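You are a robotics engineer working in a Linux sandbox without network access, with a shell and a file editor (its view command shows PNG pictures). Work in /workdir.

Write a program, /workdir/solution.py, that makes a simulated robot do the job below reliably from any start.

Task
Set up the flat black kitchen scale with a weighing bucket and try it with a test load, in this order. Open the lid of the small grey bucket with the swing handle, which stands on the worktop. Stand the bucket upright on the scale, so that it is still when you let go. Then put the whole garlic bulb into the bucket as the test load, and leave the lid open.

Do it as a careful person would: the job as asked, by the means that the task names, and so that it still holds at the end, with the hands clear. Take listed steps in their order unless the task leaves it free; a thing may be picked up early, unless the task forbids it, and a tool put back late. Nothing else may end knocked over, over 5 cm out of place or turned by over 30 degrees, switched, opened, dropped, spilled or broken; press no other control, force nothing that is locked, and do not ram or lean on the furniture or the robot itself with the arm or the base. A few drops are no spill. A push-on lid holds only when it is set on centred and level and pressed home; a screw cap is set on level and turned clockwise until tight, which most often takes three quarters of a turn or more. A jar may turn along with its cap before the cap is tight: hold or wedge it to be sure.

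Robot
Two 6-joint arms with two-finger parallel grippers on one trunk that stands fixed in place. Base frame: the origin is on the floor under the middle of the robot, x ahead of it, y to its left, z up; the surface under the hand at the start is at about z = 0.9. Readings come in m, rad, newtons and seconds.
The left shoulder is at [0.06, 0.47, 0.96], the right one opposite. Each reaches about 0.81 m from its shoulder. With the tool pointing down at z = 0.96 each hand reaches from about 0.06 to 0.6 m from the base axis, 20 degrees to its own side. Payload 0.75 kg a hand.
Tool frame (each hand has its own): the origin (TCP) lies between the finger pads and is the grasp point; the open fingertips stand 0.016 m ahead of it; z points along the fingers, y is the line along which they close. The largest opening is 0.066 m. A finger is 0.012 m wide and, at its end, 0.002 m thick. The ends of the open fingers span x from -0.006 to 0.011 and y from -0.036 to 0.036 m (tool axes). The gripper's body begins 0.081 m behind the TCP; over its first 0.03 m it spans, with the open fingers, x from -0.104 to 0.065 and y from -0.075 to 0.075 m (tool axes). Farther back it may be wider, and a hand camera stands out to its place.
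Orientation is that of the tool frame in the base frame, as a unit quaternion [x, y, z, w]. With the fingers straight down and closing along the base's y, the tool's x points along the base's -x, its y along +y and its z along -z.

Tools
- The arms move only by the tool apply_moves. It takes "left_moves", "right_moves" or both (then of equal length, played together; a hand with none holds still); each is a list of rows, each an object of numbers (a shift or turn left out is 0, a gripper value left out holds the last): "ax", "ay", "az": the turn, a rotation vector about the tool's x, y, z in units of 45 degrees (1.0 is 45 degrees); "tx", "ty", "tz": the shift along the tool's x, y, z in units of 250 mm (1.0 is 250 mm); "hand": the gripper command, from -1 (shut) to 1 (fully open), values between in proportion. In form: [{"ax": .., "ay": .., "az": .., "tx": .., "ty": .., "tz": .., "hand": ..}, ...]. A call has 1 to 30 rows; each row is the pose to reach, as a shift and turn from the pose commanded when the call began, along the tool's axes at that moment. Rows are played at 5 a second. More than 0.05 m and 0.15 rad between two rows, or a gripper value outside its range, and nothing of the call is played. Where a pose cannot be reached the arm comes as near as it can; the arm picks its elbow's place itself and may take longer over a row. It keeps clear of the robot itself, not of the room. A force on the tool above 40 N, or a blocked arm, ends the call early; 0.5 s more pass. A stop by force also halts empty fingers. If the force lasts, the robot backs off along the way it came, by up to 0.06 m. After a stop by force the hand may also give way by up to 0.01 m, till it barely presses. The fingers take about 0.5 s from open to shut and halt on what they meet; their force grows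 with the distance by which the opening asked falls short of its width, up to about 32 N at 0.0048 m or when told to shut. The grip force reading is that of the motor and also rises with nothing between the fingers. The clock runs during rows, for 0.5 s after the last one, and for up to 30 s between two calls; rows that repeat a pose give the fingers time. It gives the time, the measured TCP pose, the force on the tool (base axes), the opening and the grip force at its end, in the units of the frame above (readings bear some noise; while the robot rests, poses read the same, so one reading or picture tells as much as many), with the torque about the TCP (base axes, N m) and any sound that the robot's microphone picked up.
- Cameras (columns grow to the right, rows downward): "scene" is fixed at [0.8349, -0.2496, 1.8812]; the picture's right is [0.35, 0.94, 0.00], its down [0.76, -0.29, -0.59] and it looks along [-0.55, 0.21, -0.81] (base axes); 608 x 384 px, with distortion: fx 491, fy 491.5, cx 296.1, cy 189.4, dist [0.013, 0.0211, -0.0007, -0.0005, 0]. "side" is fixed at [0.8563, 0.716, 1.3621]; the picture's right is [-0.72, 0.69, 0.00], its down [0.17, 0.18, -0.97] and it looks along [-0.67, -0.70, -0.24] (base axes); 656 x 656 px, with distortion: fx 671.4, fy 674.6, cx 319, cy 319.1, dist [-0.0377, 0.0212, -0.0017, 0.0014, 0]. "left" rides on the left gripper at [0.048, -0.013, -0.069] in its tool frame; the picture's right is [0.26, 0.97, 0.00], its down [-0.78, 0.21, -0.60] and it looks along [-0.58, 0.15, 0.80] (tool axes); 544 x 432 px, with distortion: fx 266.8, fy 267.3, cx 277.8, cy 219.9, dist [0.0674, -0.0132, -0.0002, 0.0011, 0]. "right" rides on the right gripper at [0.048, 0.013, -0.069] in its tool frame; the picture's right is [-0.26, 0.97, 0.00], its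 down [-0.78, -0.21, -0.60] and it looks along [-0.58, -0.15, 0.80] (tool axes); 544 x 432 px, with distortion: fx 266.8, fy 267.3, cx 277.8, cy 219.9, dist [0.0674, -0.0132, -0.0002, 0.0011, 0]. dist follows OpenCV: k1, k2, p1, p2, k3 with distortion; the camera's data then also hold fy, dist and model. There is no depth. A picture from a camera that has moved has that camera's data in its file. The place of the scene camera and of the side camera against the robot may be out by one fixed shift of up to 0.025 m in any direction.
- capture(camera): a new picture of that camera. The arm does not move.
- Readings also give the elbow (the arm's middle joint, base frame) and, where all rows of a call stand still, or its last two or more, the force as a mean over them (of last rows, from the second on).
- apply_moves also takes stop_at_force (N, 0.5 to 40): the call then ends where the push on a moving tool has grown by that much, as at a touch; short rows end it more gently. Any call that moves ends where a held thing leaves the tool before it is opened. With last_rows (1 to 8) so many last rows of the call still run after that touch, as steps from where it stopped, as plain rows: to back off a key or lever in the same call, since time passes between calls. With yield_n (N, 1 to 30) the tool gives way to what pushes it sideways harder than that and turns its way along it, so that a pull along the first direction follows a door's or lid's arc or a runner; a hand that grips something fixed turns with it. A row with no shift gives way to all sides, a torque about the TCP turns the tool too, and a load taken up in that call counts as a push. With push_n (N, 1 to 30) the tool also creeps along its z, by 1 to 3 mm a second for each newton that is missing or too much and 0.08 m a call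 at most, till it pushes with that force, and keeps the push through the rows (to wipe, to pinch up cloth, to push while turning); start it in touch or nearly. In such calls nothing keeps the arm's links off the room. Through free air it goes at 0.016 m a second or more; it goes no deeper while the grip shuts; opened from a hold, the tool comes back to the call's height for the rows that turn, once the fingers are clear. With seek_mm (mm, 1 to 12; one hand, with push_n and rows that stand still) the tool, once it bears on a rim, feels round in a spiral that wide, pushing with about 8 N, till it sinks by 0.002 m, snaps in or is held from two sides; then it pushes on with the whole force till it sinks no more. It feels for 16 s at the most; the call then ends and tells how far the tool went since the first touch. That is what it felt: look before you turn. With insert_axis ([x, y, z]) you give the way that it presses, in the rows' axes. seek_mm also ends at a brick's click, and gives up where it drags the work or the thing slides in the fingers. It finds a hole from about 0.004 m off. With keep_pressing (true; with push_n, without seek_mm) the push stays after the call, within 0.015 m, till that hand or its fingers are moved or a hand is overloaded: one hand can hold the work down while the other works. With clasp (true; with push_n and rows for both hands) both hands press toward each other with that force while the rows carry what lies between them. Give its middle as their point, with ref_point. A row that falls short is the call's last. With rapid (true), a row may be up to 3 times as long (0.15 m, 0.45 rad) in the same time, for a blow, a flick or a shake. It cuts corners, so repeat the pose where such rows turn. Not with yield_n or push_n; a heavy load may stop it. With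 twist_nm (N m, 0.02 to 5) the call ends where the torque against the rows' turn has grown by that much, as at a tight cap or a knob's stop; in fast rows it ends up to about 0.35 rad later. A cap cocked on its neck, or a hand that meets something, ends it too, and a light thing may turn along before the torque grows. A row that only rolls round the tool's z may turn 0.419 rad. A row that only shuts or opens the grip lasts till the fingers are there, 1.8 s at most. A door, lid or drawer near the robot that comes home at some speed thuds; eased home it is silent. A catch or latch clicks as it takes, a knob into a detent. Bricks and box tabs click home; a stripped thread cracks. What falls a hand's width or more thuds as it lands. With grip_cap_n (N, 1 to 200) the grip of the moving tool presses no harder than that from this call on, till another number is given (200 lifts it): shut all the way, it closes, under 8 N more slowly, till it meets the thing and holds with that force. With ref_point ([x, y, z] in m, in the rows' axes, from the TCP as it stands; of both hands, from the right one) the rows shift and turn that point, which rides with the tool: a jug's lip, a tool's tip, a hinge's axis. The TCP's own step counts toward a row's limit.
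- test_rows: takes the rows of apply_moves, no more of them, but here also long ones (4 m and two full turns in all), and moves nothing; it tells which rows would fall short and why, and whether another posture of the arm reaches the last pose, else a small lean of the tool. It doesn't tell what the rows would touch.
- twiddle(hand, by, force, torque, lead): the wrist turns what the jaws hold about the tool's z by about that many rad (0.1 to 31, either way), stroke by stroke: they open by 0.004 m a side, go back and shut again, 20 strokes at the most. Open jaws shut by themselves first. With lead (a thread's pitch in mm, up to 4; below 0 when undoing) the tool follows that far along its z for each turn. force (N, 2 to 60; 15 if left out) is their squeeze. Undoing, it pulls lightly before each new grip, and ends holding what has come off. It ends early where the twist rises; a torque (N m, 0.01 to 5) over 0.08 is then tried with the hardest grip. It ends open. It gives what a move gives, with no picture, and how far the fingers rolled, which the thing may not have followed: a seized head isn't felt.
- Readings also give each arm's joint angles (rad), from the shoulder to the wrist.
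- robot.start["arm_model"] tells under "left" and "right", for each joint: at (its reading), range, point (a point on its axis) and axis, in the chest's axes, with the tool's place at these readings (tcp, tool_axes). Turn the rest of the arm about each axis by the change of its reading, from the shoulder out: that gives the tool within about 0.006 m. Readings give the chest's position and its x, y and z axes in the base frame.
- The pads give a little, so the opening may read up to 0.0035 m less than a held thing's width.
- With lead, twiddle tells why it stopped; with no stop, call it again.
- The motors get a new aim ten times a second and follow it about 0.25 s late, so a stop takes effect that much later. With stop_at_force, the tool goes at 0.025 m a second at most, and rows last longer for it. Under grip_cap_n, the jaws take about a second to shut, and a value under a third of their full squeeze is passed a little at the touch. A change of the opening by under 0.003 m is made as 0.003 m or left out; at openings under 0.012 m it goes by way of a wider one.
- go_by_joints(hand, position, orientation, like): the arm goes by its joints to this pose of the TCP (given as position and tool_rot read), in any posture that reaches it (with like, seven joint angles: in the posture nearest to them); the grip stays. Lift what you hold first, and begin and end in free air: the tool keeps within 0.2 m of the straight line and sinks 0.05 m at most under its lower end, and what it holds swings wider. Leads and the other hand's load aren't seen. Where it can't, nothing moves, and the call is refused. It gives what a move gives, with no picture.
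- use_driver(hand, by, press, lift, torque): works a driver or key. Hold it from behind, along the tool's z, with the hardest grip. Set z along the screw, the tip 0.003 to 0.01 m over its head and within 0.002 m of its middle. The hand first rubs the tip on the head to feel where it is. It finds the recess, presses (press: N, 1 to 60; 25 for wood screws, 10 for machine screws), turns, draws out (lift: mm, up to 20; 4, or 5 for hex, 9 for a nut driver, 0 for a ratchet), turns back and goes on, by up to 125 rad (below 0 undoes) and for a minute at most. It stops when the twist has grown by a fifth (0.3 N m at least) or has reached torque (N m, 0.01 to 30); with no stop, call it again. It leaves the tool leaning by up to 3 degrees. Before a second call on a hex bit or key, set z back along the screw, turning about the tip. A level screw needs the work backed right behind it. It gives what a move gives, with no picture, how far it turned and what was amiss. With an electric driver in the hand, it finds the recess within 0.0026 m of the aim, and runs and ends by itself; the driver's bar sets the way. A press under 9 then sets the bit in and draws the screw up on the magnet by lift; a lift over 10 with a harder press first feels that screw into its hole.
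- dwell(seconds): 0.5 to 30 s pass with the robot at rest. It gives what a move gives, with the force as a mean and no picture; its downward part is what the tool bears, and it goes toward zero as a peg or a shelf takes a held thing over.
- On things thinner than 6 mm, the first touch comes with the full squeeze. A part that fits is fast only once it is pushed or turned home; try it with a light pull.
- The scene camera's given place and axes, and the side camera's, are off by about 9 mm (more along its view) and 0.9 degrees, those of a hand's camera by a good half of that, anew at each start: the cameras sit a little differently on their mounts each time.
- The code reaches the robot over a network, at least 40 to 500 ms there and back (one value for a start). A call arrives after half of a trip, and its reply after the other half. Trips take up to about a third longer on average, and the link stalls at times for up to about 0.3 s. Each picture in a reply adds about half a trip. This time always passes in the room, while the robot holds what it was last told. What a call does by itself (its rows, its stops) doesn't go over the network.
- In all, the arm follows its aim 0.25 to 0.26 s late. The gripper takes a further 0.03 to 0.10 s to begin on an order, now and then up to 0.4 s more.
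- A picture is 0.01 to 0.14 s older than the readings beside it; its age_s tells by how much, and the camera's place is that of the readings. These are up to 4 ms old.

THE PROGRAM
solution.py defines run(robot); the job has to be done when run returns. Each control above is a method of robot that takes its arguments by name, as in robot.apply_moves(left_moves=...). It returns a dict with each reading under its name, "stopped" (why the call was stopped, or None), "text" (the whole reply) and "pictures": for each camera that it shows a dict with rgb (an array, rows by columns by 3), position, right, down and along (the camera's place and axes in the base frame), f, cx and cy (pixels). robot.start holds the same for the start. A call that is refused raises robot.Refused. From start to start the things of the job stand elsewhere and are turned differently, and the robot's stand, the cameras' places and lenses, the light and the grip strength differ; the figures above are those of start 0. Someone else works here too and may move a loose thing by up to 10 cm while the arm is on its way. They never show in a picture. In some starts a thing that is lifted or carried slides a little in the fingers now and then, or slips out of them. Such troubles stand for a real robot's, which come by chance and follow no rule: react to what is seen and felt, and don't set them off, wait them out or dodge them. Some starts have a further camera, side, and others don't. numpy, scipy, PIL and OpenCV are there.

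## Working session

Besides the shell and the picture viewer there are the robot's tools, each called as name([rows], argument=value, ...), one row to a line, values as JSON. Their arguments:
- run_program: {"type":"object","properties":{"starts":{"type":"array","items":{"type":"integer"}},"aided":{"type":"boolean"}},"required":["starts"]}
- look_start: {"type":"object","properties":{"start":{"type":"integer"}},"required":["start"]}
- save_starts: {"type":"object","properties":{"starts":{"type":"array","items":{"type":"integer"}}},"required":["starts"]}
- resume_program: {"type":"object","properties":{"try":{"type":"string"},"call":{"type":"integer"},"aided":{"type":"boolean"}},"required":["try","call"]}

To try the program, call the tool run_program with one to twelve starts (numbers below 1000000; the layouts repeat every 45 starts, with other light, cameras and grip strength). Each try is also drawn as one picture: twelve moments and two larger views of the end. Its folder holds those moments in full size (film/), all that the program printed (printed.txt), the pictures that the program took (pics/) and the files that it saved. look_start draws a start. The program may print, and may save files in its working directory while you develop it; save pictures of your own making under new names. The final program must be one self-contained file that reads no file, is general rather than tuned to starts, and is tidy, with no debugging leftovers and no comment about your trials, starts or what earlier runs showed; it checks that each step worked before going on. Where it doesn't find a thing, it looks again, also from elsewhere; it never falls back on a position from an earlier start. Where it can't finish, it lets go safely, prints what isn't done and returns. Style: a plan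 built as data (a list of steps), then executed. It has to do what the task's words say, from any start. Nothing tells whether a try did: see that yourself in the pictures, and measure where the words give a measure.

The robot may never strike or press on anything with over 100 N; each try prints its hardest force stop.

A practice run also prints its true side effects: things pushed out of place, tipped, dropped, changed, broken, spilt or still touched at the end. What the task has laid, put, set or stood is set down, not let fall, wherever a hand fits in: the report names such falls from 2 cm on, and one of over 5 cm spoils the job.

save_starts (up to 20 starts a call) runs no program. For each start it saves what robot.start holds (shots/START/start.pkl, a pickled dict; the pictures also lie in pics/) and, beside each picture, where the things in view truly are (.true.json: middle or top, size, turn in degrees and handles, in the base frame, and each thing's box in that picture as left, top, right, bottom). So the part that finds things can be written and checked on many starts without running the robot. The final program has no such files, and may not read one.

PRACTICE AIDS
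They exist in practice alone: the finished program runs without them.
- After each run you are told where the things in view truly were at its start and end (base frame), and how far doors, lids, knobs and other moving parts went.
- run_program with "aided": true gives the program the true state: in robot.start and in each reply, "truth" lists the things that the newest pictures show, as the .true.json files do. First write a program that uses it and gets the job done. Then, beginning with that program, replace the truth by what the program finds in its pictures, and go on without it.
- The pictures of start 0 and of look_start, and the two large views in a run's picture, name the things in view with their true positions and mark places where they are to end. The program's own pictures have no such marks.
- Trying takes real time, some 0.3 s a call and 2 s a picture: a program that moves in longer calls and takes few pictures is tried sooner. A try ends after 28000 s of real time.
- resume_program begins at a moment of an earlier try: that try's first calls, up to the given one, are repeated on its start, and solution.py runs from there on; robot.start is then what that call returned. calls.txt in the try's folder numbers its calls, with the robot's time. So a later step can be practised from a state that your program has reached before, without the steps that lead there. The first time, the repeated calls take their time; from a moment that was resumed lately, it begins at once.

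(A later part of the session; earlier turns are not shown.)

run_program(starts=[50,51,57,58,59,60,61,62,63,64,65,66], aided=true)

```text
start 50: the program ran to its end; ended at 392 s after 182 calls; force stops 0; side effects: none; picture: runs/031_start50/film.png
truly, at the start (base frame, m): food waste caddy lid middle [0.605, -0.186, 1.065], turned to -0.0 degrees (shut 0.0, open 108.0); food waste caddy middle [0.605, -0.187, 0.979], turned 166.0 degrees; kitchen scale pan top [0.562, 0.005, 0.918], turned -90.0 degrees; garlic bulb middle [0.492, 0.289, 0.926], turned -119.0 degrees; dish brush middle [0.428, -0.65, 0.92], turned -90.0 degrees; food waste caddy handle middle [0.586, -0.259, 1.025], turned to -94.0 degrees (shut -94.0, open 94.0); green bean middle [0.606, -0.532, 0.929], turned 22.0 degrees; baby corn middle [0.591, -0.411, 0.911], turned -85.0 degrees; green bean middle [0.586, -0.557, 0.908], turned 88.0 degrees; baby corn middle [0.62, -0.428, 0.925], turned 19.0 degrees; baby corn middle [0.604, -0.408, 0.917], turned -84.0 degrees; green bean middle [0.597, -0.563, 0.908], turned -92.0 degrees; baby corn middle [0.628, -0.444, 0.922], turned 12.0 degrees; green bean middle [0.611, -0.573, 0.924], turned -152.0 degrees; green bean middle [0.629, -0.549, 0.933], turned 24.0 degrees; baby corn middle [0.617, -0.394, 0.91], turned -62.0 degrees
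truly, at the end (base frame, m): food waste caddy lid middle [0.588, -0.089, 1.144], turned to 108.0 degrees (shut 0.0, open 108.0); food waste caddy middle [0.563, 0.005, 0.997], turned -165.0 degrees; kitchen scale pan top [0.562, 0.005, 0.918], turned -90.0 degrees; garlic bulb middle [0.524, 0.02, 0.94], turned -2.0 degrees; dish brush middle [0.428, -0.65, 0.92], turned -90.0 degrees; green bean middle [0.606, -0.532, 0.929], turned 22.0 degrees; baby corn middle [0.591, -0.411, 0.911], turned -85.0 degrees; green bean middle [0.586, -0.557, 0.908], turned 88.0 degrees; baby corn middle [0.62, -0.428, 0.925], turned 19.0 degrees; baby corn middle [0.604, -0.408, 0.917], turned -84.0 degrees; green bean middle [0.597, -0.563, 0.908], turned -92.0 degrees; baby corn middle [0.628, -0.444, 0.922], turned 12.0 degrees; green bean middle [0.611, -0.573, 0.924], turned -152.0 degrees; green bean middle [0.629, -0.549, 0.933], turned 24.0 degrees; baby corn middle [0.617, -0.394, 0.91], turned -62.0 degrees; green bean middle [0.61, -0.554, 0.908], turned 97.0 degrees
truly, parts that move: food waste caddy lid turns from 0 (shut) to 108 (open) degrees: -0 at the start, -0 to 108 on the way, 108 at the end; food waste caddy handle turns from -94 (shut) to 94 (open) degrees: -94 at the start, -94 to 94 on the way, 94 at the end; kitchen scale tare button slides from 0 (shut) to 2 (open) mm: -0 at the start, -0 to -0 on the way, -0 at the end; top kitchen unit drawer slides from 0 (shut) to 643 (open) mm: 0 at the start, 0 to 0 on the way, 0 at the end; kettle switch turns from 0 (shut) to 14 (open) degrees: 0 at the start, 0 to 0 on the way, 0 at the end; kettle lid turns from 0 (shut) to 82 (open) degrees: -0 at the start, -0 to -0 on the way, -0 at the end
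END calls 182 pics 57 clock 392 cpu 80

start 51: the program ran to its end; ended at 292 s after 141 calls; force stops 0; side effects: none; picture: runs/031_start51/film.png
truly, at the start (base frame, m): food waste caddy lid middle [0.385, -0.059, 1.065], turned to -0.0 degrees (shut 0.0, open 108.0); food waste caddy middle [0.385, -0.058, 0.979], turned 1.0 degrees; kitchen scale pan top [0.512, 0.155, 0.918], turned -90.0 degrees; garlic bulb middle [0.525, 0.395, 0.926], turned 40.0 degrees; dish brush middle [0.378, -0.5, 0.92], turned -90.0 degrees; green bean middle [0.536, -0.407, 0.908], turned 88.0 degrees; green bean middle [0.561, -0.423, 0.924], turned -152.0 degrees; green bean middle [0.556, -0.382, 0.929], turned 22.0 degrees; green bean middle [0.547, -0.413, 0.908], turned -92.0 degrees; green bean middle [0.573, -0.451, 0.92], turned 18.0 degrees; green bean middle [0.573, -0.443, 0.921], turned 16.0 degrees; green bean middle [0.579, -0.399, 0.933], turned 24.0 degrees; green bean middle [0.58, -0.432, 0.93], turned -139.0 degrees; green bean middle [0.565, -0.407, 0.915], turned 126.0 degrees; green bean middle [0.581, -0.433, 0.922], turned 12.0 degrees; green bean middle [0.56, -0.404, 0.908], turned 97.0 degrees
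truly, at the end (base frame, m): food waste caddy lid middle [0.512, 0.25, 1.144], turned to 108.0 degrees (shut 0.0, open 108.0); food waste caddy middle [0.511, 0.152, 0.997], turned 0.0 degrees; kitchen scale pan top [0.512, 0.155, 0.918], turned -90.0 degrees; garlic bulb middle [0.529, 0.174, 0.948], turned -113.0 degrees; dish brush middle [0.378, -0.5, 0.92], turned -90.0 degrees; green bean middle [0.536, -0.407, 0.908], turned 88.0 degrees; green bean middle [0.561, -0.423, 0.924], turned -152.0 degrees; green bean middle [0.556, -0.382, 0.929], turned 22.0 degrees; green bean middle [0.547, -0.413, 0.908], turned -92.0 degrees; green bean middle [0.573, -0.451, 0.92], turned 18.0 degrees; green bean middle [0.573, -0.443, 0.921], turned 16.0 degrees; green bean middle [0.579, -0.399, 0.933], turned 24.0 degrees; green bean middle [0.58, -0.432, 0.93], turned -139.0 degrees; green bean middle [0.565, -0.407, 0.915], turned 126.0 degrees; green bean middle [0.581, -0.433, 0.922], turned 12.0 degrees; green bean middle [0.56, -0.404, 0.908], turned 97.0 degrees
truly, parts that move: food waste caddy lid turns from 0 (shut) to 108 (open) degrees: -0 at the start, -0 to 108 on the way, 108 at the end; food waste caddy handle turns from -94 (shut) to 94 (open) degrees: -94 at the start, -94 to 94 on the way, 94 at the end; kitchen scale tare button slides from 0 (shut) to 2 (open) mm: -0 at the start, -0 to -0 on the way, -0 at the end; top kitchen unit drawer slides from 0 (shut) to 643 (open) mm: 0 at the start, 0 to 0 on the way, 0 at the end; kettle lid turns from 0 (shut) to 82 (open) degrees: -0 at the start, -0 to -0 on the way, -0 at the end; kettle switch turns from 0 (shut) to 14 (open) degrees: 0 at the start, 0 to 0 on the way, 0 at the end
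END calls 141 pics 51 clock 292 cpu 77

start 57: the program ran to its end; ended at 359 s after 151 calls; force stops 0; side effects: none; picture: runs/031_start57/film.png
truly, at the start (base frame, m): food waste caddy lid middle [0.433, -0.116, 1.065], turned to -0.0 degrees (shut 0.0, open 108.0); food waste caddy middle [0.434, -0.116, 0.979], turned -102.0 degrees; kitchen scale pan top [0.562, 0.205, 0.918], turned -90.0 degrees; garlic bulb middle [0.375, 0.374, 0.926], turned 96.0 degrees; dish brush middle [0.428, -0.45, 0.92], turned -90.0 degrees; green bean middle [0.586, -0.357, 0.908], turned 88.0 degrees; tea towel middle [0.426, -0.75, 0.903], its own corners [[0.312, -0.917, 0.901], [0.317, -0.915, 0.903], [0.316, -0.908, 0.904], [0.316, -0.904, 0.906]], 27% lying open; green bean middle [0.611, -0.373, 0.924], turned -152.0 degrees; green bean middle [0.623, -0.401, 0.92], turned 18.0 degrees; green bean middle [0.597, -0.363, 0.908], turned -92.0 degrees; green bean middle [0.623, -0.393, 0.921], turned 16.0 degrees; green bean middle [0.606, -0.332, 0.929], turned 22.0 degrees; green bean middle [0.622, -0.425, 0.908], turned 175.0 degrees; green bean middle [0.63, -0.382, 0.93], turned -139.0 degrees; green bean middle [0.631, -0.383, 0.922], turned 12.0 degrees; green bean middle [0.61, -0.354, 0.908], turned 97.0 degrees
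truly, at the end (base frame, m): food waste caddy lid middle [0.633, 0.274, 1.144], turned to 108.0 degrees (shut 0.0, open 108.0); food waste caddy middle [0.564, 0.204, 0.997], turned -45.0 degrees; kitchen scale pan top [0.562, 0.205, 0.918], turned -90.0 degrees; garlic bulb middle [0.596, 0.204, 0.953], turned -90.0 degrees; dish brush middle [0.428, -0.45, 0.92], turned -90.0 degrees; food waste caddy handle middle [0.512, 0.151, 1.043], turned to 94.0 degrees (shut -94.0, open 94.0); green bean middle [0.586, -0.357, 0.908], turned 88.0 degrees; tea towel middle [0.426, -0.75, 0.903], its own corners [[0.312, -0.917, 0.901], [0.317, -0.915, 0.903], [0.316, -0.908, 0.904], [0.316, -0.904, 0.906]], 27% lying open; green bean middle [0.611, -0.373, 0.924], turned -152.0 degrees; green bean middle [0.623, -0.401, 0.92], turned 18.0 degrees; green bean middle [0.597, -0.363, 0.908], turned -92.0 degrees; green bean middle [0.623, -0.393, 0.921], turned 16.0 degrees; green bean middle [0.606, -0.332, 0.929], turned 22.0 degrees; carrot end middle [0.553, 0.234, 0.928], turned -145.0 degrees; carrot end middle [0.521, 0.2, 0.931], turned 18.0 degrees; green bean middle [0.622, -0.425, 0.908], turned 175.0 degrees
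truly, parts that move: food waste caddy lid turns from 0 (shut) to 108 (open) degrees: -0 at the start, -0 to 108 on the way, 108 at the end; food waste caddy handle turns from -94 (shut) to 94 (open) degrees: -94 at the start, -94 to 94 on the way, 94 at the end; kitchen scale tare button slides from 0 (shut) to 2 (open) mm: -0 at the start, -0 to -0 on the way, -0 at the end; kettle switch turns from 0 (shut) to 14 (open) degrees: 0 at the start, 0 to 0 on the way, 0 at the end; kettle lid turns from 0 (shut) to 82 (open) degrees: -0 at the start, -0 to -0 on the way, -0 at the end
END calls 151 pics 54 clock 359 cpu 82

start 58: the program ran to its end; ended at 363 s after 139 calls; force stops 0; side effects: none; picture: runs/031_start58/film.png
truly, at the start (base frame, m): food waste caddy lid middle [0.392, -0.088, 1.065], turned to -0.0 degrees (shut 0.0, open 108.0); food waste caddy middle [0.393, -0.087, 0.979], turned -64.0 degrees; kitchen scale pan top [0.512, 0.155, 0.918], turned -90.0 degrees; garlic bulb middle [0.564, 0.336, 0.926], turned -40.0 degrees; dish brush middle [0.378, -0.5, 0.92], turned -90.0 degrees; green bean middle [0.536, -0.407, 0.908], turned 88.0 degrees; green bean middle [0.561, -0.423, 0.924], turned -152.0 degrees; green bean middle [0.556, -0.382, 0.929], turned 22.0 degrees; green bean middle [0.547, -0.413, 0.908], turned -92.0 degrees; green bean middle [0.573, -0.451, 0.92], turned 18.0 degrees; green bean middle [0.573, -0.443, 0.921], turned 16.0 degrees; green bean middle [0.579, -0.399, 0.933], turned 24.0 degrees; green bean middle [0.58, -0.432, 0.93], turned -139.0 degrees; green bean middle [0.565, -0.407, 0.915], turned 126.0 degrees; green bean middle [0.581, -0.433, 0.922], turned 12.0 degrees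; green bean middle [0.56, -0.404, 0.908], turned 97.0 degrees
truly, at the end (base frame, m): food waste caddy lid middle [0.585, 0.227, 1.144], turned to 108.0 degrees (shut 0.0, open 108.0); food waste caddy middle [0.517, 0.157, 0.997], turned -45.0 degrees; kitchen scale pan top [0.512, 0.155, 0.918], turned -90.0 degrees; garlic bulb middle [0.544, 0.163, 0.952], turned -131.0 degrees; dish brush middle [0.378, -0.5, 0.92], turned -90.0 degrees; green bean middle [0.536, -0.407, 0.908], turned 88.0 degrees; green bean middle [0.561, -0.423, 0.924], turned -152.0 degrees; green bean middle [0.556, -0.382, 0.929], turned 22.0 degrees; green bean middle [0.547, -0.413, 0.908], turned -92.0 degrees; green bean middle [0.573, -0.451, 0.92], turned 18.0 degrees; green bean middle [0.573, -0.443, 0.921], turned 16.0 degrees; green bean middle [0.579, -0.399, 0.933], turned 24.0 degrees; green bean middle [0.58, -0.432, 0.93], turned -139.0 degrees; green bean middle [0.565, -0.407, 0.915], turned 126.0 degrees; green bean middle [0.56, -0.404, 0.908], turned 97.0 degrees; green bean middle [0.581, -0.433, 0.922], turned 12.0 degrees
truly, parts that move: food waste caddy lid turns from 0 (shut) to 108 (open) degrees: -0 at the start, -0 to 108 on the way, 108 at the end; food waste caddy handle turns from -94 (shut) to 94 (open) degrees: -94 at the start, -94 to 94 on the way, 94 at the end; kitchen scale tare button slides from 0 (shut) to 2 (open) mm: -0 at the start, -0 to -0 on the way, -0 at the end; top kitchen unit drawer slides from 0 (shut) to 643 (open) mm: 0 at the start, 0 to 0 on the way, 0 at the end; kettle switch turns from 0 (shut) to 14 (open) degrees: 0 at the start, 0 to 0 on the way, 0 at the end; kettle lid turns from 0 (shut) to 82 (open) degrees: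 -0 at the start, -0 to -0 on the way, -0 at the end
END calls 139 pics 52 clock 363 cpu 75

start 59: the program ran to its end; ended at 373 s after 174 calls; force stops 0; side effects: none; picture: runs/031_start59/film.png
truly, at the start (base frame, m): food waste caddy lid middle [0.483, -0.036, 1.065], turned to -0.0 degrees (shut 0.0, open 108.0); food waste caddy middle [0.483, -0.037, 0.979], turned -162.0 degrees; kitchen scale pan top [0.562, 0.205, 0.918], turned -90.0 degrees; garlic bulb middle [0.542, 0.365, 0.926], turned 54.0 degrees; dish brush middle [0.428, -0.45, 0.92], turned -90.0 degrees; green bean middle [0.586, -0.357, 0.908], turned 88.0 degrees; green bean middle [0.611, -0.373, 0.924], turned -152.0 degrees; tea towel middle [0.426, -0.75, 0.903], its own corners [[0.312, -0.917, 0.901], [0.317, -0.915, 0.903], [0.316, -0.908, 0.904], [0.316, -0.904, 0.906]], 27% lying open; green bean middle [0.623, -0.401, 0.92], turned 18.0 degrees; green bean middle [0.597, -0.363, 0.908], turned -92.0 degrees; green bean middle [0.623, -0.393, 0.921], turned 16.0 degrees; green bean middle [0.606, -0.332, 0.929], turned 22.0 degrees; green bean middle [0.622, -0.425, 0.908], turned 175.0 degrees; green bean middle [0.63, -0.382, 0.93], turned -139.0 degrees; green bean middle [0.631, -0.383, 0.922], turned 12.0 degrees; green bean middle [0.61, -0.354, 0.908], turned 97.0 degrees
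truly, at the end (base frame, m): food waste caddy lid middle [0.538, 0.109, 1.144], turned to 108.0 degrees (shut 0.0, open 108.0); food waste caddy middle [0.563, 0.203, 0.997], turned 165.0 degrees; kitchen scale pan top [0.562, 0.205, 0.918], turned -90.0 degrees; garlic bulb middle [0.527, 0.204, 0.942], turned -122.0 degrees; dish brush middle [0.428, -0.45, 0.92], turned -90.0 degrees; food waste caddy handle middle [0.581, 0.276, 1.043], turned to 94.0 degrees (shut -94.0, open 94.0); green bean middle [0.586, -0.357, 0.908], turned 88.0 degrees; tea towel middle [0.426, -0.75, 0.903], its own corners [[0.312, -0.917, 0.901], [0.317, -0.915, 0.903], [0.316, -0.908, 0.904], [0.316, -0.904, 0.906]], 27% lying open; green bean middle [0.611, -0.373, 0.924], turned -152.0 degrees; green bean middle [0.623, -0.401, 0.92], turned 18.0 degrees; green bean middle [0.597, -0.363, 0.908], turned -92.0 degrees; green bean middle [0.623, -0.393, 0.921], turned 16.0 degrees; green bean middle [0.606, -0.332, 0.929], turned 22.0 degrees; green bean middle [0.622, -0.425, 0.908], turned 175.0 degrees; green bean middle [0.63, -0.382, 0.93], turned -139.0 degrees; green bean middle [0.631, -0.383, 0.922], turned 12.0 degrees
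truly, parts that move: food waste caddy lid turns from 0 (shut) to 108 (open) degrees: -0 at the start, -0 to 108 on the way, 108 at the end; food waste caddy handle turns from -94 (shut) to 94 (open) degrees: -94 at the start, -94 to 94 on the way, 94 at the end; kitchen scale tare button slides from 0 (shut) to 2 (open) mm: -0 at the start, -0 to -0 on the way, -0 at the end; top kitchen unit drawer slides from 0 (shut) to 643 (open) mm: 0 at the start, 0 to 0 on the way, 0 at the end; kettle switch turns from 0 (shut) to 14 (open) degrees: 0 at the start, 0 to 0 on the way, 0 at the end
END calls 174 pics 58 clock 373 cpu 89

start 60: the program ran to its end; ended at 390 s after 182 calls; force stops 0; side effects: none; picture: runs/031_start60/film.png
truly, at the start (base frame, m): food waste caddy lid middle [0.508, -0.109, 1.065], turned to -0.0 degrees (shut 0.0, open 108.0); food waste caddy middle [0.508, -0.11, 0.979], turned -166.0 degrees; kitchen scale pan top [0.612, 0.155, 0.918], turned -90.0 degrees; garlic bulb middle [0.428, 0.258, 0.926], turned -130.0 degrees; dish brush middle [0.478, -0.5, 0.92], turned -90.0 degrees; food waste caddy handle middle [0.525, -0.183, 1.025], turned to -94.0 degrees (shut -94.0, open 94.0); green bean middle [0.636, -0.407, 0.908], turned 88.0 degrees; green bean middle [0.656, -0.382, 0.929], turned 22.0 degrees; green bean middle [0.647, -0.413, 0.908], turned -92.0 degrees; green bean middle [0.661, -0.423, 0.924], turned -152.0 degrees; green bean middle [0.673, -0.451, 0.92], turned 18.0 degrees; green bean middle [0.673, -0.443, 0.921], turned 16.0 degrees; green bean middle [0.66, -0.404, 0.908], turned 97.0 degrees; green bean middle [0.679, -0.399, 0.933], turned 24.0 degrees; green bean middle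 [0.665, -0.407, 0.915], turned 126.0 degrees; green bean middle [0.68, -0.432, 0.93], turned -139.0 degrees
truly, at the end (base frame, m): food waste caddy lid middle [0.614, 0.253, 1.144], turned to 108.0 degrees (shut 0.0, open 108.0); food waste caddy middle [0.614, 0.156, 0.997], turned 0.0 degrees; kitchen scale pan top [0.612, 0.155, 0.918], turned -90.0 degrees; garlic bulb middle [0.618, 0.144, 0.948], turned -70.0 degrees; dish brush middle [0.478, -0.5, 0.92], turned -90.0 degrees; green bean middle [0.636, -0.407, 0.908], turned 88.0 degrees; green bean middle [0.656, -0.382, 0.929], turned 22.0 degrees; green bean middle [0.647, -0.413, 0.908], turned -92.0 degrees; green bean middle [0.661, -0.423, 0.924], turned -152.0 degrees; green bean middle [0.673, -0.451, 0.92], turned 18.0 degrees; green bean middle [0.673, -0.443, 0.921], turned 16.0 degrees; green bean middle [0.66, -0.404, 0.908], turned 97.0 degrees; green bean middle [0.665, -0.407, 0.915], turned 126.0 degrees; green bean middle [0.679, -0.399, 0.933], turned 24.0 degrees; green bean middle [0.68, -0.432, 0.93], turned -139.0 degrees; green bean middle [0.681, -0.433, 0.922], turned 12.0 degrees
truly, parts that move: food waste caddy lid turns from 0 (shut) to 108 (open) degrees: -0 at the start, -0 to 108 on the way, 108 at the end; food waste caddy handle turns from -94 (shut) to 94 (open) degrees: -94 at the start, -94 to 94 on the way, 94 at the end; kitchen scale tare button slides from 0 (shut) to 2 (open) mm: -0 at the start, -0 to -0 on the way, -0 at the end; tap spout turns from 0 (shut) to 60 (open) degrees: 0 at the start, 0 to 0 on the way, 0 at the end; top kitchen unit drawer slides from 0 (shut) to 643 (open) mm: 0 at the start, 0 to 0 on the way, 0 at the end; kettle lid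 turns from 0 (shut) to 82 (open) degrees: -0 at the start, -0 to -0 on the way, -0 at the end; kettle switch turns from 0 (shut) to 14 (open) degrees: 0 at the start, 0 to 0 on the way, 0 at the end
END calls 182 pics 58 clock 390 cpu 90

start 61: the program ran to its end; ended at 346 s after 161 calls; force stops 0; side effects: none; picture: runs/031_start61/film.png
truly, at the start (base frame, m): food waste caddy lid middle [0.612, -0.103, 1.065], turned to -0.0 degrees (shut 0.0, open 108.0); food waste caddy middle [0.611, -0.102, 0.979], turned 51.0 degrees; kitchen scale pan top [0.562, 0.105, 0.918], turned -90.0 degrees; garlic bulb middle [0.433, 0.311, 0.926], turned -131.0 degrees; dish brush middle [0.428, -0.55, 0.92], turned -90.0 degrees; green bean middle [0.586, -0.457, 0.908], turned 88.0 degrees; green bean middle [0.606, -0.432, 0.929], turned 22.0 degrees; green bean middle [0.597, -0.463, 0.908], turned -92.0 degrees; green bean middle [0.611, -0.473, 0.924], turned -152.0 degrees; green bean middle [0.629, -0.449, 0.933], turned 24.0 degrees; green bean middle [0.623, -0.493, 0.921], turned 16.0 degrees; green bean middle [0.623, -0.501, 0.92], turned 18.0 degrees; green bean middle [0.61, -0.454, 0.908], turned 97.0 degrees; green bean middle [0.615, -0.457, 0.915], turned 126.0 degrees; green bean middle [0.63, -0.482, 0.93], turned -139.0 degrees; green bean middle [0.631, -0.483, 0.922], turned 12.0 degrees
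truly, at the end (base frame, m): food waste caddy lid middle [0.563, 0.201, 1.144], turned to 108.0 degrees (shut 0.0, open 108.0); food waste caddy middle [0.562, 0.103, 0.997], turned -1.0 degrees; kitchen scale pan top [0.562, 0.105, 0.918], turned -90.0 degrees; garlic bulb middle [0.549, 0.129, 0.94], turned 89.0 degrees; dish brush middle [0.428, -0.55, 0.92], turned -90.0 degrees; green bean middle [0.586, -0.457, 0.908], turned 88.0 degrees; green bean middle [0.606, -0.432, 0.929], turned 22.0 degrees; green bean middle [0.597, -0.463, 0.908], turned -92.0 degrees; green bean middle [0.611, -0.473, 0.924], turned -152.0 degrees; green bean middle [0.629, -0.449, 0.933], turned 24.0 degrees; green bean middle [0.623, -0.493, 0.921], turned 16.0 degrees; green bean middle [0.623, -0.501, 0.92], turned 18.0 degrees; green bean middle [0.61, -0.454, 0.908], turned 97.0 degrees; green bean middle [0.615, -0.457, 0.915], turned 126.0 degrees; green bean middle [0.63, -0.482, 0.93], turned -139.0 degrees; green bean middle [0.631, -0.483, 0.922], turned 12.0 degrees
truly, parts that move: food waste caddy lid turns from 0 (shut) to 108 (open) degrees: -0 at the start, -0 to 108 on the way, 108 at the end; food waste caddy handle turns from -94 (shut) to 94 (open) degrees: -94 at the start, -94 to 94 on the way, 94 at the end; kitchen scale tare button slides from 0 (shut) to 2 (open) mm: -0 at the start, -0 to -0 on the way, -0 at the end; kettle switch turns from 0 (shut) to 14 (open) degrees: 0 at the start, 0 to 0 on the way, 0 at the end; top kitchen unit drawer slides from 0 (shut) to 643 (open) mm: 0 at the start, 0 to 0 on the way, 0 at the end; second kitchen unit drawer slides from 0 (shut) to 643 (open) mm: 0 at the start, 0 to 0 on the way, 0 at the end;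 kettle lid turns from 0 (shut) to 82 (open) degrees: -0 at the start, -0 to -0 on the way, -0 at the end
END calls 161 pics 54 clock 346 cpu 83

start 62: the program ran to its end; ended at 315 s after 148 calls; force stops 0; side effects: none; picture: runs/031_start62/film.png
truly, at the start (base frame, m): food waste caddy lid middle [0.441, -0.067, 1.065], turned to -0.0 degrees (shut 0.0, open 108.0); food waste caddy middle [0.441, -0.066, 0.979], turned 16.0 degrees; kitchen scale pan top [0.562, 0.205, 0.918], turned -90.0 degrees; garlic bulb middle [0.541, 0.401, 0.926], turned 141.0 degrees; dish brush middle [0.428, -0.45, 0.92], turned -90.0 degrees; green bean middle [0.586, -0.357, 0.908], turned 88.0 degrees; tea towel middle [0.426, -0.75, 0.903], its own corners [[0.312, -0.917, 0.901], [0.317, -0.915, 0.903], [0.316, -0.908, 0.904], [0.316, -0.904, 0.906]], 27% lying open; green bean middle [0.611, -0.373, 0.924], turned -152.0 degrees; green bean middle [0.623, -0.401, 0.92], turned 18.0 degrees; green bean middle [0.623, -0.393, 0.921], turned 16.0 degrees; green bean middle [0.606, -0.332, 0.929], turned 22.0 degrees; green bean middle [0.622, -0.425, 0.908], turned 175.0 degrees; green bean middle [0.63, -0.382, 0.93], turned -139.0 degrees; green bean middle [0.631, -0.383, 0.922], turned 12.0 degrees; green bean middle [0.615, -0.357, 0.915], turned 126.0 degrees; green bean middle [0.629, -0.349, 0.933], turned 24.0 degrees
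truly, at the end (base frame, m): food waste caddy lid middle [0.564, 0.307, 1.144], turned to 108.0 degrees (shut 0.0, open 108.0); food waste caddy middle [0.564, 0.21, 0.997], turned 0.0 degrees; kitchen scale pan top [0.562, 0.205, 0.918], turned -90.0 degrees; garlic bulb middle [0.579, 0.224, 0.946], turned 3.0 degrees; dish brush middle [0.428, -0.45, 0.92], turned -90.0 degrees; green bean middle [0.586, -0.357, 0.908], turned 88.0 degrees; tea towel middle [0.426, -0.75, 0.903], its own corners [[0.312, -0.917, 0.901], [0.317, -0.915, 0.903], [0.316, -0.908, 0.904], [0.316, -0.904, 0.906]], 27% lying open; green bean middle [0.611, -0.373, 0.924], turned -152.0 degrees; carrot end middle [0.53, 0.228, 0.928], turned -129.0 degrees; green bean middle [0.623, -0.401, 0.92], turned 18.0 degrees; green bean middle [0.623, -0.393, 0.921], turned 16.0 degrees; green bean middle [0.606, -0.332, 0.929], turned 22.0 degrees; green bean middle [0.622, -0.425, 0.908], turned 175.0 degrees; green bean middle [0.63, -0.382, 0.93], turned -139.0 degrees; green bean middle [0.631, -0.383, 0.922], turned 12.0 degrees; green bean middle [0.615, -0.357, 0.915], turned 126.0 degrees
truly, parts that move: food waste caddy lid turns from 0 (shut) to 108 (open) degrees: -0 at the start, -0 to 108 on the way, 108 at the end; food waste caddy handle turns from -94 (shut) to 94 (open) degrees: -94 at the start, -94 to 94 on the way, 94 at the end; kitchen scale tare button slides from 0 (shut) to 2 (open) mm: -0 at the start, -0 to -0 on the way, -0 at the end; top kitchen unit drawer slides from 0 (shut) to 643 (open) mm: 0 at the start, 0 to 0 on the way, 0 at the end
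END calls 148 pics 54 clock 315 cpu 77

start 63: the program ran to its end; ended at 389 s after 178 calls; force stops 0; side effects: none; picture: runs/031_start63/film.png
truly, at the start (base frame, m): food waste caddy lid middle [0.484, -0.143, 1.065], turned to -0.0 degrees (shut 0.0, open 108.0); food waste caddy middle [0.484, -0.144, 0.979], turned -163.0 degrees; kitchen scale pan top [0.612, 0.055, 0.918], turned -90.0 degrees; garlic bulb middle [0.596, 0.273, 0.926], turned -102.0 degrees; dish brush middle [0.478, -0.6, 0.92], turned -90.0 degrees; food waste caddy handle middle [0.506, -0.216, 1.025], turned to -94.0 degrees (shut -94.0, open 94.0); green bean middle [0.636, -0.507, 0.908], turned 88.0 degrees; green bean middle [0.656, -0.482, 0.929], turned 22.0 degrees; green bean middle [0.647, -0.513, 0.908], turned -92.0 degrees; green bean middle [0.661, -0.523, 0.924], turned -152.0 degrees; baby corn middle [0.641, -0.361, 0.911], turned -85.0 degrees; baby corn middle [0.67, -0.378, 0.925], turned 19.0 degrees; green bean middle [0.679, -0.499, 0.933], turned 24.0 degrees; green bean middle [0.66, -0.504, 0.908], turned 97.0 degrees; green bean middle [0.665, -0.507, 0.915], turned 126.0 degrees; baby corn middle [0.654, -0.358, 0.917], turned -84.0 degrees
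truly, at the end (base frame, m): food waste caddy lid middle [0.637, 0.148, 1.144], turned to 108.0 degrees (shut 0.0, open 108.0); food waste caddy middle [0.611, 0.054, 0.997], turned -15.0 degrees; kitchen scale pan top [0.612, 0.055, 0.918], turned -90.0 degrees; garlic bulb middle [0.604, 0.059, 0.947], turned 55.0 degrees; dish brush middle [0.478, -0.6, 0.92], turned -90.0 degrees; green bean middle [0.636, -0.507, 0.908], turned 88.0 degrees; green bean middle [0.656, -0.482, 0.929], turned 22.0 degrees; green bean middle [0.647, -0.513, 0.908], turned -92.0 degrees; green bean middle [0.661, -0.523, 0.924], turned -152.0 degrees; baby corn middle [0.641, -0.361, 0.911], turned -85.0 degrees; baby corn middle [0.67, -0.378, 0.925], turned 19.0 degrees; green bean middle [0.679, -0.499, 0.933], turned 24.0 degrees; green bean middle [0.66, -0.504, 0.908], turned 97.0 degrees; green bean middle [0.665, -0.507, 0.915], turned 126.0 degrees; baby corn middle [0.654, -0.358, 0.917], turned -84.0 degrees; green bean middle [0.673, -0.543, 0.921], turned 16.0 degrees
truly, parts that move: food waste caddy lid turns from 0 (shut) to 108 (open) degrees: -0 at the start, -0 to 108 on the way, 108 at the end; food waste caddy handle turns from -94 (shut) to 94 (open) degrees: -94 at the start, -94 to 94 on the way, 94 at the end; kitchen scale tare button slides from 0 (shut) to 2 (open) mm: -0 at the start, -0 to -0 on the way, -0 at the end; top kitchen unit drawer slides from 0 (shut) to 643 (open) mm: 0 at the start, 0 to 0 on the way, 0 at the end; tap spout turns from 0 (shut) to 60 (open) degrees: 0 at the start, 0 to 0 on the way, 0 at the end; tap lever turns from 0 (shut) to 40 (open) degrees: 0 at the start, 0 to 0 on the way, 0 at the end; kettle switch turns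 from 0 (shut) to 14 (open) degrees: 0 at the start, 0 to 0 on the way, 0 at the end; kettle lid turns from 0 (shut) to 82 (open) degrees: -0 at the start, -0 to -0 on the way, -0 at the end
END calls 178 pics 57 clock 389 cpu 84

start 64: the program ran to its end; ended at 413 s after 166 calls; force stops 0; side effects: none; picture: runs/031_start64/film.png
truly, at the start (base frame, m): food waste caddy lid middle [0.53, -0.053, 1.065], turned to -0.0 degrees (shut 0.0, open 108.0); food waste caddy middle [0.53, -0.052, 0.979], turned 20.0 degrees; kitchen scale pan top [0.512, 0.155, 0.918], turned -90.0 degrees; garlic bulb middle [0.459, 0.418, 0.926], turned 93.0 degrees; dish brush middle [0.378, -0.5, 0.92], turned -90.0 degrees; green bean middle [0.536, -0.407, 0.908], turned 88.0 degrees; green bean middle [0.561, -0.423, 0.924], turned -152.0 degrees; green bean middle [0.556, -0.382, 0.929], turned 22.0 degrees; green bean middle [0.547, -0.413, 0.908], turned -92.0 degrees; green bean middle [0.573, -0.451, 0.92], turned 18.0 degrees; green bean middle [0.573, -0.443, 0.921], turned 16.0 degrees; green bean middle [0.579, -0.399, 0.933], turned 24.0 degrees; green bean middle [0.58, -0.432, 0.93], turned -139.0 degrees; green bean middle [0.581, -0.433, 0.922], turned 12.0 degrees; green bean middle [0.56, -0.404, 0.908], turned 97.0 degrees; green bean middle [0.572, -0.475, 0.908], turned 175.0 degrees
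truly, at the end (base frame, m): food waste caddy lid middle [0.514, 0.253, 1.144], turned to 108.0 degrees (shut 0.0, open 108.0); food waste caddy middle [0.514, 0.155, 0.997], turned 0.0 degrees; kitchen scale pan top [0.512, 0.155, 0.918], turned -90.0 degrees; garlic bulb middle [0.528, 0.152, 0.948], turned 61.0 degrees; dish brush middle [0.378, -0.5, 0.92], turned -90.0 degrees; green bean middle [0.536, -0.407, 0.908], turned 88.0 degrees; green bean middle [0.561, -0.423, 0.924], turned -152.0 degrees; green bean middle [0.556, -0.382, 0.929], turned 22.0 degrees; green bean middle [0.547, -0.413, 0.908], turned -92.0 degrees; green bean middle [0.573, -0.451, 0.92], turned 18.0 degrees; green bean middle [0.573, -0.443, 0.921], turned 16.0 degrees; green bean middle [0.579, -0.399, 0.933], turned 24.0 degrees; green bean middle [0.58, -0.432, 0.93], turned -139.0 degrees; green bean middle [0.565, -0.407, 0.915], turned 126.0 degrees; green bean middle [0.581, -0.433, 0.922], turned 12.0 degrees; green bean middle [0.56, -0.404, 0.908], turned 97.0 degrees
truly, parts that move: food waste caddy lid turns from 0 (shut) to 108 (open) degrees: -0 at the start, -0 to 108 on the way, 108 at the end; food waste caddy handle turns from -94 (shut) to 94 (open) degrees: -94 at the start, -94 to 94 on the way, 94 at the end; kitchen scale tare button slides from 0 (shut) to 2 (open) mm: -0 at the start, -0 to -0 on the way, -0 at the end; kettle switch turns from 0 (shut) to 14 (open) degrees: 0 at the start, 0 to 0 on the way, 0 at the end; kettle lid turns from 0 (shut) to 82 (open) degrees: -0 at the start, -0 to -0 on the way, -0 at the end; top kitchen unit drawer slides from 0 (shut) to 643 (open) mm: 0 at the start, 0 to 0 on the way, 0 at the end
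END calls 166 pics 58 clock 413 cpu 96

start 65: the program ran to its end; ended at 374 s after 178 calls; force stops 0; side effects: none; picture: runs/031_start65/film.png
truly, at the start (base frame, m): food waste caddy lid middle [0.417, -0.207, 1.065], turned to -0.0 degrees (shut 0.0, open 108.0); food waste caddy middle [0.418, -0.207, 0.979], turned -84.0 degrees; kitchen scale pan top [0.512, 0.105, 0.918], turned -90.0 degrees; garlic bulb middle [0.311, 0.217, 0.926], turned -138.0 degrees; dish brush middle [0.378, -0.55, 0.92], turned -90.0 degrees; green bean middle [0.536, -0.457, 0.908], turned 88.0 degrees; green bean middle [0.556, -0.432, 0.929], turned 22.0 degrees; green bean middle [0.561, -0.473, 0.924], turned -152.0 degrees; green bean middle [0.547, -0.463, 0.908], turned -92.0 degrees; green bean middle [0.579, -0.449, 0.933], turned 24.0 degrees; food waste caddy handle middle [0.492, -0.2, 1.025], turned to -94.0 degrees (shut -94.0, open 94.0); green bean middle [0.573, -0.493, 0.921], turned 16.0 degrees; green bean middle [0.573, -0.501, 0.92], turned 18.0 degrees; green bean middle [0.565, -0.457, 0.915], turned 126.0 degrees; green bean middle [0.56, -0.454, 0.908], turned 97.0 degrees; green bean middle [0.58, -0.482, 0.93], turned -139.0 degrees
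truly, at the end (base frame, m): food waste caddy lid middle [0.515, 0.202, 1.144], turned to 108.0 degrees (shut 0.0, open 108.0); food waste caddy middle [0.515, 0.105, 0.997], turned 0.0 degrees; kitchen scale pan top [0.512, 0.105, 0.918], turned -90.0 degrees; garlic bulb middle [0.499, 0.129, 0.946], turned 96.0 degrees; dish brush middle [0.378, -0.55, 0.92], turned -90.0 degrees; green bean middle [0.536, -0.457, 0.908], turned 88.0 degrees; green bean middle [0.556, -0.432, 0.929], turned 22.0 degrees; green bean middle [0.561, -0.473, 0.924], turned -152.0 degrees; green bean middle [0.547, -0.463, 0.908], turned -92.0 degrees; green bean middle [0.579, -0.449, 0.933], turned 24.0 degrees; green bean middle [0.573, -0.493, 0.921], turned 16.0 degrees; green bean middle [0.573, -0.501, 0.92], turned 18.0 degrees; green bean middle [0.565, -0.457, 0.915], turned 126.0 degrees; green bean middle [0.56, -0.454, 0.908], turned 97.0 degrees; green bean middle [0.58, -0.482, 0.93], turned -139.0 degrees; green bean middle [0.581, -0.483, 0.922], turned 12.0 degrees
truly, parts that move: food waste caddy lid turns from 0 (shut) to 108 (open) degrees: -0 at the start, -0 to 108 on the way, 108 at the end; food waste caddy handle turns from -94 (shut) to 94 (open) degrees: -94 at the start, -94 to 94 on the way, 94 at the end; kitchen scale tare button slides from 0 (shut) to 2 (open) mm: -0 at the start, -0 to -0 on the way, -0 at the end; top kitchen unit drawer slides from 0 (shut) to 643 (open) mm: 0 at the start, 0 to 0 on the way, 0 at the end; kettle switch turns from 0 (shut) to 14 (open) degrees: 0 at the start, 0 to 0 on the way, 0 at the end; kettle lid turns from 0 (shut) to 82 (open) degrees: -0 at the start, -0 to -0 on the way, -0 at the end
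END calls 178 pics 57 clock 374 cpu 93

start 66: the program ran to its end; ended at 348 s after 166 calls; force stops 0; side effects: none; picture: runs/031_start66/film.png
truly, at the start (base frame, m): food waste caddy lid middle [0.513, -0.205, 1.065], turned to -0.0 degrees (shut 0.0, open 108.0); food waste caddy middle [0.513, -0.204, 0.979], turned 7.0 degrees; kitchen scale pan top [0.562, 0.005, 0.918], turned -90.0 degrees; garlic bulb middle [0.393, 0.249, 0.926], turned -6.0 degrees; dish brush middle [0.428, -0.65, 0.92], turned -90.0 degrees; baby corn middle [0.591, -0.411, 0.911], turned -85.0 degrees; green bean middle [0.606, -0.532, 0.929], turned 22.0 degrees; green bean middle [0.586, -0.557, 0.908], turned 88.0 degrees; baby corn middle [0.62, -0.428, 0.925], turned 19.0 degrees; baby corn middle [0.604, -0.408, 0.917], turned -84.0 degrees; green bean middle [0.597, -0.563, 0.908], turned -92.0 degrees; baby corn middle [0.628, -0.444, 0.922], turned 12.0 degrees; green bean middle [0.611, -0.573, 0.924], turned -152.0 degrees; green bean middle [0.629, -0.549, 0.933], turned 24.0 degrees; baby corn middle [0.617, -0.394, 0.91], turned -62.0 degrees; green bean middle [0.61, -0.554, 0.908], turned 97.0 degrees
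truly, at the end (base frame, m): food waste caddy lid middle [0.635, -0.064, 1.144], turned to 108.0 degrees (shut 0.0, open 108.0); food waste caddy middle [0.566, 0.005, 0.997], turned -135.0 degrees; kitchen scale pan top [0.562, 0.005, 0.918], turned -90.0 degrees; garlic bulb middle [0.523, -0.006, 0.941], turned 91.0 degrees; dish brush middle [0.428, -0.65, 0.92], turned -90.0 degrees; baby corn middle [0.591, -0.411, 0.911], turned -85.0 degrees; green bean middle [0.606, -0.532, 0.929], turned 22.0 degrees; green bean middle [0.586, -0.557, 0.908], turned 88.0 degrees; baby corn middle [0.62, -0.428, 0.925], turned 19.0 degrees; baby corn middle [0.604, -0.408, 0.917], turned -84.0 degrees; green bean middle [0.597, -0.563, 0.908], turned -92.0 degrees; baby corn middle [0.628, -0.444, 0.922], turned 12.0 degrees; green bean middle [0.611, -0.573, 0.924], turned -152.0 degrees; green bean middle [0.629, -0.549, 0.933], turned 24.0 degrees; baby corn middle [0.617, -0.394, 0.91], turned -62.0 degrees; green bean middle [0.61, -0.554, 0.908], turned 97.0 degrees
truly, parts that move: food waste caddy lid turns from 0 (shut) to 108 (open) degrees: -0 at the start, -0 to 108 on the way, 108 at the end; food waste caddy handle turns from -94 (shut) to 94 (open) degrees: -94 at the start, -94 to 94 on the way, 94 at the end; kitchen scale tare button slides from 0 (shut) to 2 (open) mm: -0 at the start, -0 to -0 on the way, -0 at the end; top kitchen unit drawer slides from 0 (shut) to 643 (open) mm: 0 at the start, 0 to 0 on the way, 0 at the end; kettle switch turns from 0 (shut) to 14 (open) degrees: 0 at the start, 0 to 0 on the way, 0 at the end; kettle lid turns from 0 (shut) to 82 (open) degrees: -0 at the start, -0 to -0 on the way, -0 at the end
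END calls 166 pics 55 clock 348 cpu 81
```

```bash
cd /workdir && tools/lg.sh runs/031_start*
```

```text
== 031_start50; FIND#2 F29 ERR 10mm 0°; DRAG1#34 r-#8(.09) F19 ERR 9mm -1°; SWING#55 r+#16(.32) F21 ERR 9mm 1°; PRY#68 r+#8(.33) F16 ERR 9mm 1°; LIFT#88 r+#12(.32) F23 ERR 10mm 1°; DRAG2#100 r-#9(-.02) F17 ERR 10mm 0°; CARRY#119 r+#13(.26) F23; GARLIC#155 F26; CHECK#173 {#176 peek 0.69} F19
== 031_start51; FIND#2 F23; SWING#33 r+#79(.32) F17; PRY#47 r+#8(.33) F15; LIFT#65 r+#11(.32) F21; CARRY#78 l+#8(.26) F24; GARLIC#114 F23; CHECK#134 {#136 peek 0.97} F23
== 031_start57; FIND#2 F28; SWING#33 r+#16(.32) F19; PRY#45 r+#8(.33) F16; LIFT#62 r+#10(.35) F23; DRAG2#74 r+#13(-.02) F21; CARRY#88 l-#10(.21) F29; GARLIC#124 F23; CHECK#142 {#145 peek 0.66} F25
== 031_start58; FIND#2 F21; SWING#35 r+#28(.30) F24; PRY#47 r+#8(.33) F13; LIFT#64 r+#8(.32) F18; CARRY#78 l+#10(.19) <#92 .70/282 dz-12 z25/25 w11.5> F24; GARLIC#114 F22; CHECK#132 {#134 peek 0.71} F18
== 031_start59; FIND#2 F22; DRAG1#34 r+#2(.21) F21; SWING#48 r+#18(.32) F26; PRY#58 l+#8(.33) F16; LIFT#74 l+#12(.16) F28; DRAG2#88 l-#14(.04) F15; CARRY#107 l+#11(.23) <#123 .64/285 dz-8 z32/33 w11.7> F24; GARLIC#144 F22; CHECK#166 {#169 peek 0.75} F16
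== 031_start60; FIND#2 F23; DRAG1#33 r-#2(.09) F19; SWING#52 r+#16(.32) F18; PRY#63 r+#8(.33) F16; LIFT#80 r+#12(.32) F22; DRAG2#92 l-#22(-.00) F24; CARRY#111 l-#12(.25) F28; GARLIC#149 F30; CHECK#173 {#175 peek 0.64} F11
== 031_start61; FIND#2 F23; DRAG1#33 r-#20(.18) F17; SWING#53 r+#78(.33) F17; PRY#65 r+#9(.33) F16; LIFT#84 r+#9(.32) F22; CARRY#96 l+#12(.24) F28; GARLIC#131 F31; CHECK#150 {#154 peek 0.96} F26
== 031_start62; FIND#2 [#14 b right NO .46/201 0.0] F26; SWING#36 r+#79(.32) F15; PRY#50 r+#9(.33) F16; LIFT#67 r+#9(.32) F22; CARRY#79 l+#12(.24) <#92 .54/342 dz-7 z33/32 w11.6> F27; GARLIC#119 F24; CHECK#141 {#143 peek 1.09} F16
== 031_start63; FIND#2 F23; DRAG1#33 r+#13(.17) F17; SWING#48 r+#16(.32) F17; PRY#59 r+#8(.33) F13; LIFT#75 r+#10(.35) F21; DRAG2#87 l-#28(-.72) F25; CARRY#106 l-#12(.10) F27; GARLIC#143 F29; CHECK#169 {#172 peek 0.77} F20
== 031_start64; FIND#2 [#8 b right NO .47/218 0.0] [#11 b left NO .31/213 0.0] F22; SWING#45 r+#79(.32) F23; PRY#57 r+#7(.29) F24; LIFT#75 r+#3(.24) F26; DRAG2#87 r+#20(.04) F22; CARRY#100 l+#10(.25) F24; GARLIC#138 F23; CHECK#158 {#160 peek 0.83} F19
== 031_start65; FIND#2 F24; SWING#34 r+#16(.32) F19; PRY#48 r+#9(.33) F12; LIFT#69 r+#10(.32) F16; DRAG2#82 r+#13(-.09) F22; DRAG2#97 l+#27(.02) F22; CARRY#113 l+#12(.23) F25; GARLIC#146 F25; CHECK#169 {#172 peek 1.01} F30
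== 031_start66; FIND#2 F24; SWING#34 r+#79(.32) F16; PRY#48 r+#9(.33) F20; LIFT#67 r+#11(.35) F26; DRAG2#81 r-#54(-.74) F17; CARRY#99 r-#13(.10) F27; GARLIC#137 F25; CHECK#158 {#161 peek 0.84} F19
```

```bash
cd /workdir && head -40 runs/031_start64/log.txt; head -24 runs/031_start62/log.txt; for d in runs/031_start*; do echo $d $(grep -m1 TRUE $d/log.txt | cut -d'|' -f2) ; done
```

```text
find the things
   #2 clock 0
   #8 watch bucket right NO 0.47/218/3 0.47/218/3 moved 0.0
   #11 watch bucket left NO 0.31/213/1 0.31/213/1 moved 0.0
   #17 watch bucket right OK 0.67/208/5 0.67/208/5 moved 23.7
   #19 watch bucket right OK 0.58/314/2 0.58/314/1 moved 6.0
   #21 watch bucket right OK 0.54/286/3 0.55/286/3 moved 1.1
   #24 watch bucket right OK 0.60/261/0 0.60/261/0 moved 0.9
   #24 watch bucket right OK 0.57/314/3 0.58/314/1 moved 0.9
   #24 watch bucket right OK 0.53/274/1 0.55/286/2 moved 1.6
   #24 watch bucket right OK 0.60/261/0 0.60/262/0 moved 0.6
   #28 watch bucket left OK 0.69/329/1 0.69/329/0 moved 4.5
   #31 watch bucket left OK 0.72/334/1 0.72/334/0 moved 0.8
   #33 watch bucket left OK 0.77/327/1 0.77/327/1 moved 1.0
   #35 watch bucket left OK 0.78/336/0 0.78/336/0 moved 0.7
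   #35 watch bucket left OK 0.69/329/0 0.69/329/0 moved 0.2
   #35 watch bucket left OK 0.72/334/1 0.72/334/0 moved 0.4
   #35 watch bucket left OK 0.77/326/1 0.77/327/1 moved 1.1
   #35 watch bucket left OK 0.78/336/0 0.78/336/0 moved 0.8
   #39 watch scale left OK 0.89/133/1 0.89/133/1 moved 3.9
   #40 watch bucket scene OK 0.76/117/0 0.77/118/0 moved 0.2
   #40 watch scale scene OK 0.94/30/1 0.97/30/0 moved 0.8
   #41 watch bucket side OK 0.72/201/1 0.73/201/0 moved 0.5
   #41 watch scale side OK 0.84/26/1 0.90/27/0 moved 0.7
   #45 est 0.526 -0.057 0.900 tab -69 lid 0 handle 94 | TRUE 0.530 -0.052 0.900 tab -70 tilt 0 lid -0.0 handle -94.0 cpu 60 pics 26
swing the handle under the tab
   #45 clock 137
   way right+ merit 0.32 spare 0.35 #79
   #48 watch bucket right OK 0.62/195/0 0.63/195/0 moved 0.3
   #57 watch bucket right OK 0.50/246/2 0.66/280/2 0.66/280/1 moved 15.0
   #57 est 0.530 -0.051 0.900 tab -75 lid 0 handle -94 | TRUE 0.533 -0.046 0.900 tab -76 tilt 0 lid -0.0 handle 94.0 cpu 3 pics 29
spring the lid's catch
   #57 clock 168
   way right+ merit 0.29 spare 0.35 #7
   #60 watch bucket right OK 0.71/316/2 0.72/317/2 moved 0.9
   #74 watch bucket right OK 0.67/319/0 0.74/318/0 0.75/317/0 moved 4.2
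   #75 est 0.530 -0.047 0.900 tab -75 lid 2 handle -94 | TRUE 0.534 -0.042 0.900 tab -76 tilt 0 lid 2.6 handle 94.0 cpu 3 pics 32
open the lid
   #75 clock 203
   way right+ merit 0.24 spare 0.35 #3
find the things
   #2 clock 0
   #8 watch bucket right OK 0.61/217/0 0.61/217/0 moved 3.4
   #10 watch bucket right OK 0.59/269/4 0.59/268/3 moved 16.3
   #12 watch bucket right OK 0.51/229/1 0.52/229/0 moved 1.3
   #14 watch bucket right NO 0.46/201/1 0.47/201/1 moved 0.0
   #16 watch bucket right OK 0.76/276/1 0.76/276/0 moved 1.1
   #16 watch bucket right OK 0.59/269/1 0.59/268/0 moved 0.9
   #16 watch bucket right OK 0.51/229/0 0.51/230/0 moved 0.6
   #16 watch bucket right OK 0.76/276/1 0.76/276/0 moved 0.6
   #20 watch bucket left OK 0.73/323/2 0.73/324/0 moved 6.1
   #22 watch bucket left OK 0.67/315/3 0.67/315/3 moved 2.0
   #24 watch bucket left OK 0.69/309/0 0.69/309/0 moved 0.7
   #26 watch bucket left OK 0.62/297/0 0.62/298/0 moved 0.6
   #26 watch bucket left OK 0.73/323/0 0.73/323/0 moved 0.2
   #26 watch bucket left OK 0.67/315/1 0.67/315/1 moved 0.3
   #26 watch bucket left OK 0.68/309/0 0.69/309/0 moved 0.5
   #26 watch bucket left OK 0.63/297/0 0.62/298/0 moved 0.4
   #30 watch scale left OK 0.84/111/0 0.84/111/0 moved 0.4
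   #31 watch bucket scene OK 0.68/155/2 0.70/153/1 moved 0.3
   #31 watch scale scene OK 0.94/86/3 0.97/85/0 moved 1.7
   #32 watch bucket side OK 0.75/158/1 0.75/158/1 moved 1.0
   #32 watch scale side OK 0.86/103/1 0.88/103/1 moved 0.6
   #36 est 0.442 -0.066 0.900 tab -73 lid 0 handle 94 | TRUE 0.441 -0.066 0.900 tab -74 tilt 0 lid -0.0 handle -94.0 cpu 48 pics 23
runs/031_start50 TRUE 0.605 -0.187 0.900 tab 76 tilt 0 lid -0.0 handle -94.0 cpu 43 pics 22
runs/031_start51 TRUE 0.385 -0.058 0.900 tab -89 tilt 0 lid -0.0 handle -94.0 cpu 49 pics 22
runs/031_start57 TRUE 0.434 -0.116 0.900 tab 167 tilt 0 lid -0.0 handle -94.0 cpu 45 pics 22
runs/031_start58 TRUE 0.393 -0.087 0.900 tab -154 tilt 0 lid -0.0 handle -94.0 cpu 47 pics 22
runs/031_start59 TRUE 0.483 -0.037 0.900 tab 108 tilt 0 lid -0.0 handle -94.0 cpu 46 pics 22
runs/031_start60 TRUE 0.508 -0.110 0.900 tab 103 tilt 0 lid -0.0 handle -94.0 cpu 49 pics 22
runs/031_start61 TRUE 0.611 -0.102 0.900 tab -38 tilt 0 lid -0.0 handle -94.0 cpu 49 pics 22
runs/031_start62 TRUE 0.441 -0.066 0.900 tab -74 tilt 0 lid -0.0 handle -94.0 cpu 48 pics 23
runs/031_start63 TRUE 0.484 -0.144 0.900 tab 107 tilt 0 lid -0.0 handle -94.0 cpu 46 pics 22
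runs/031_start64 TRUE 0.530 -0.052 0.900 tab -70 tilt 0 lid -0.0 handle -94.0 cpu 60 pics 26
runs/031_start65 TRUE 0.418 -0.207 0.900 tab -174 tilt 0 lid -0.0 handle -94.0 cpu 50 pics 22
runs/031_start66 TRUE 0.513 -0.204 0.900 tab -83 tilt 0 lid -0.0 handle -94.0 cpu 48 pics 22
```

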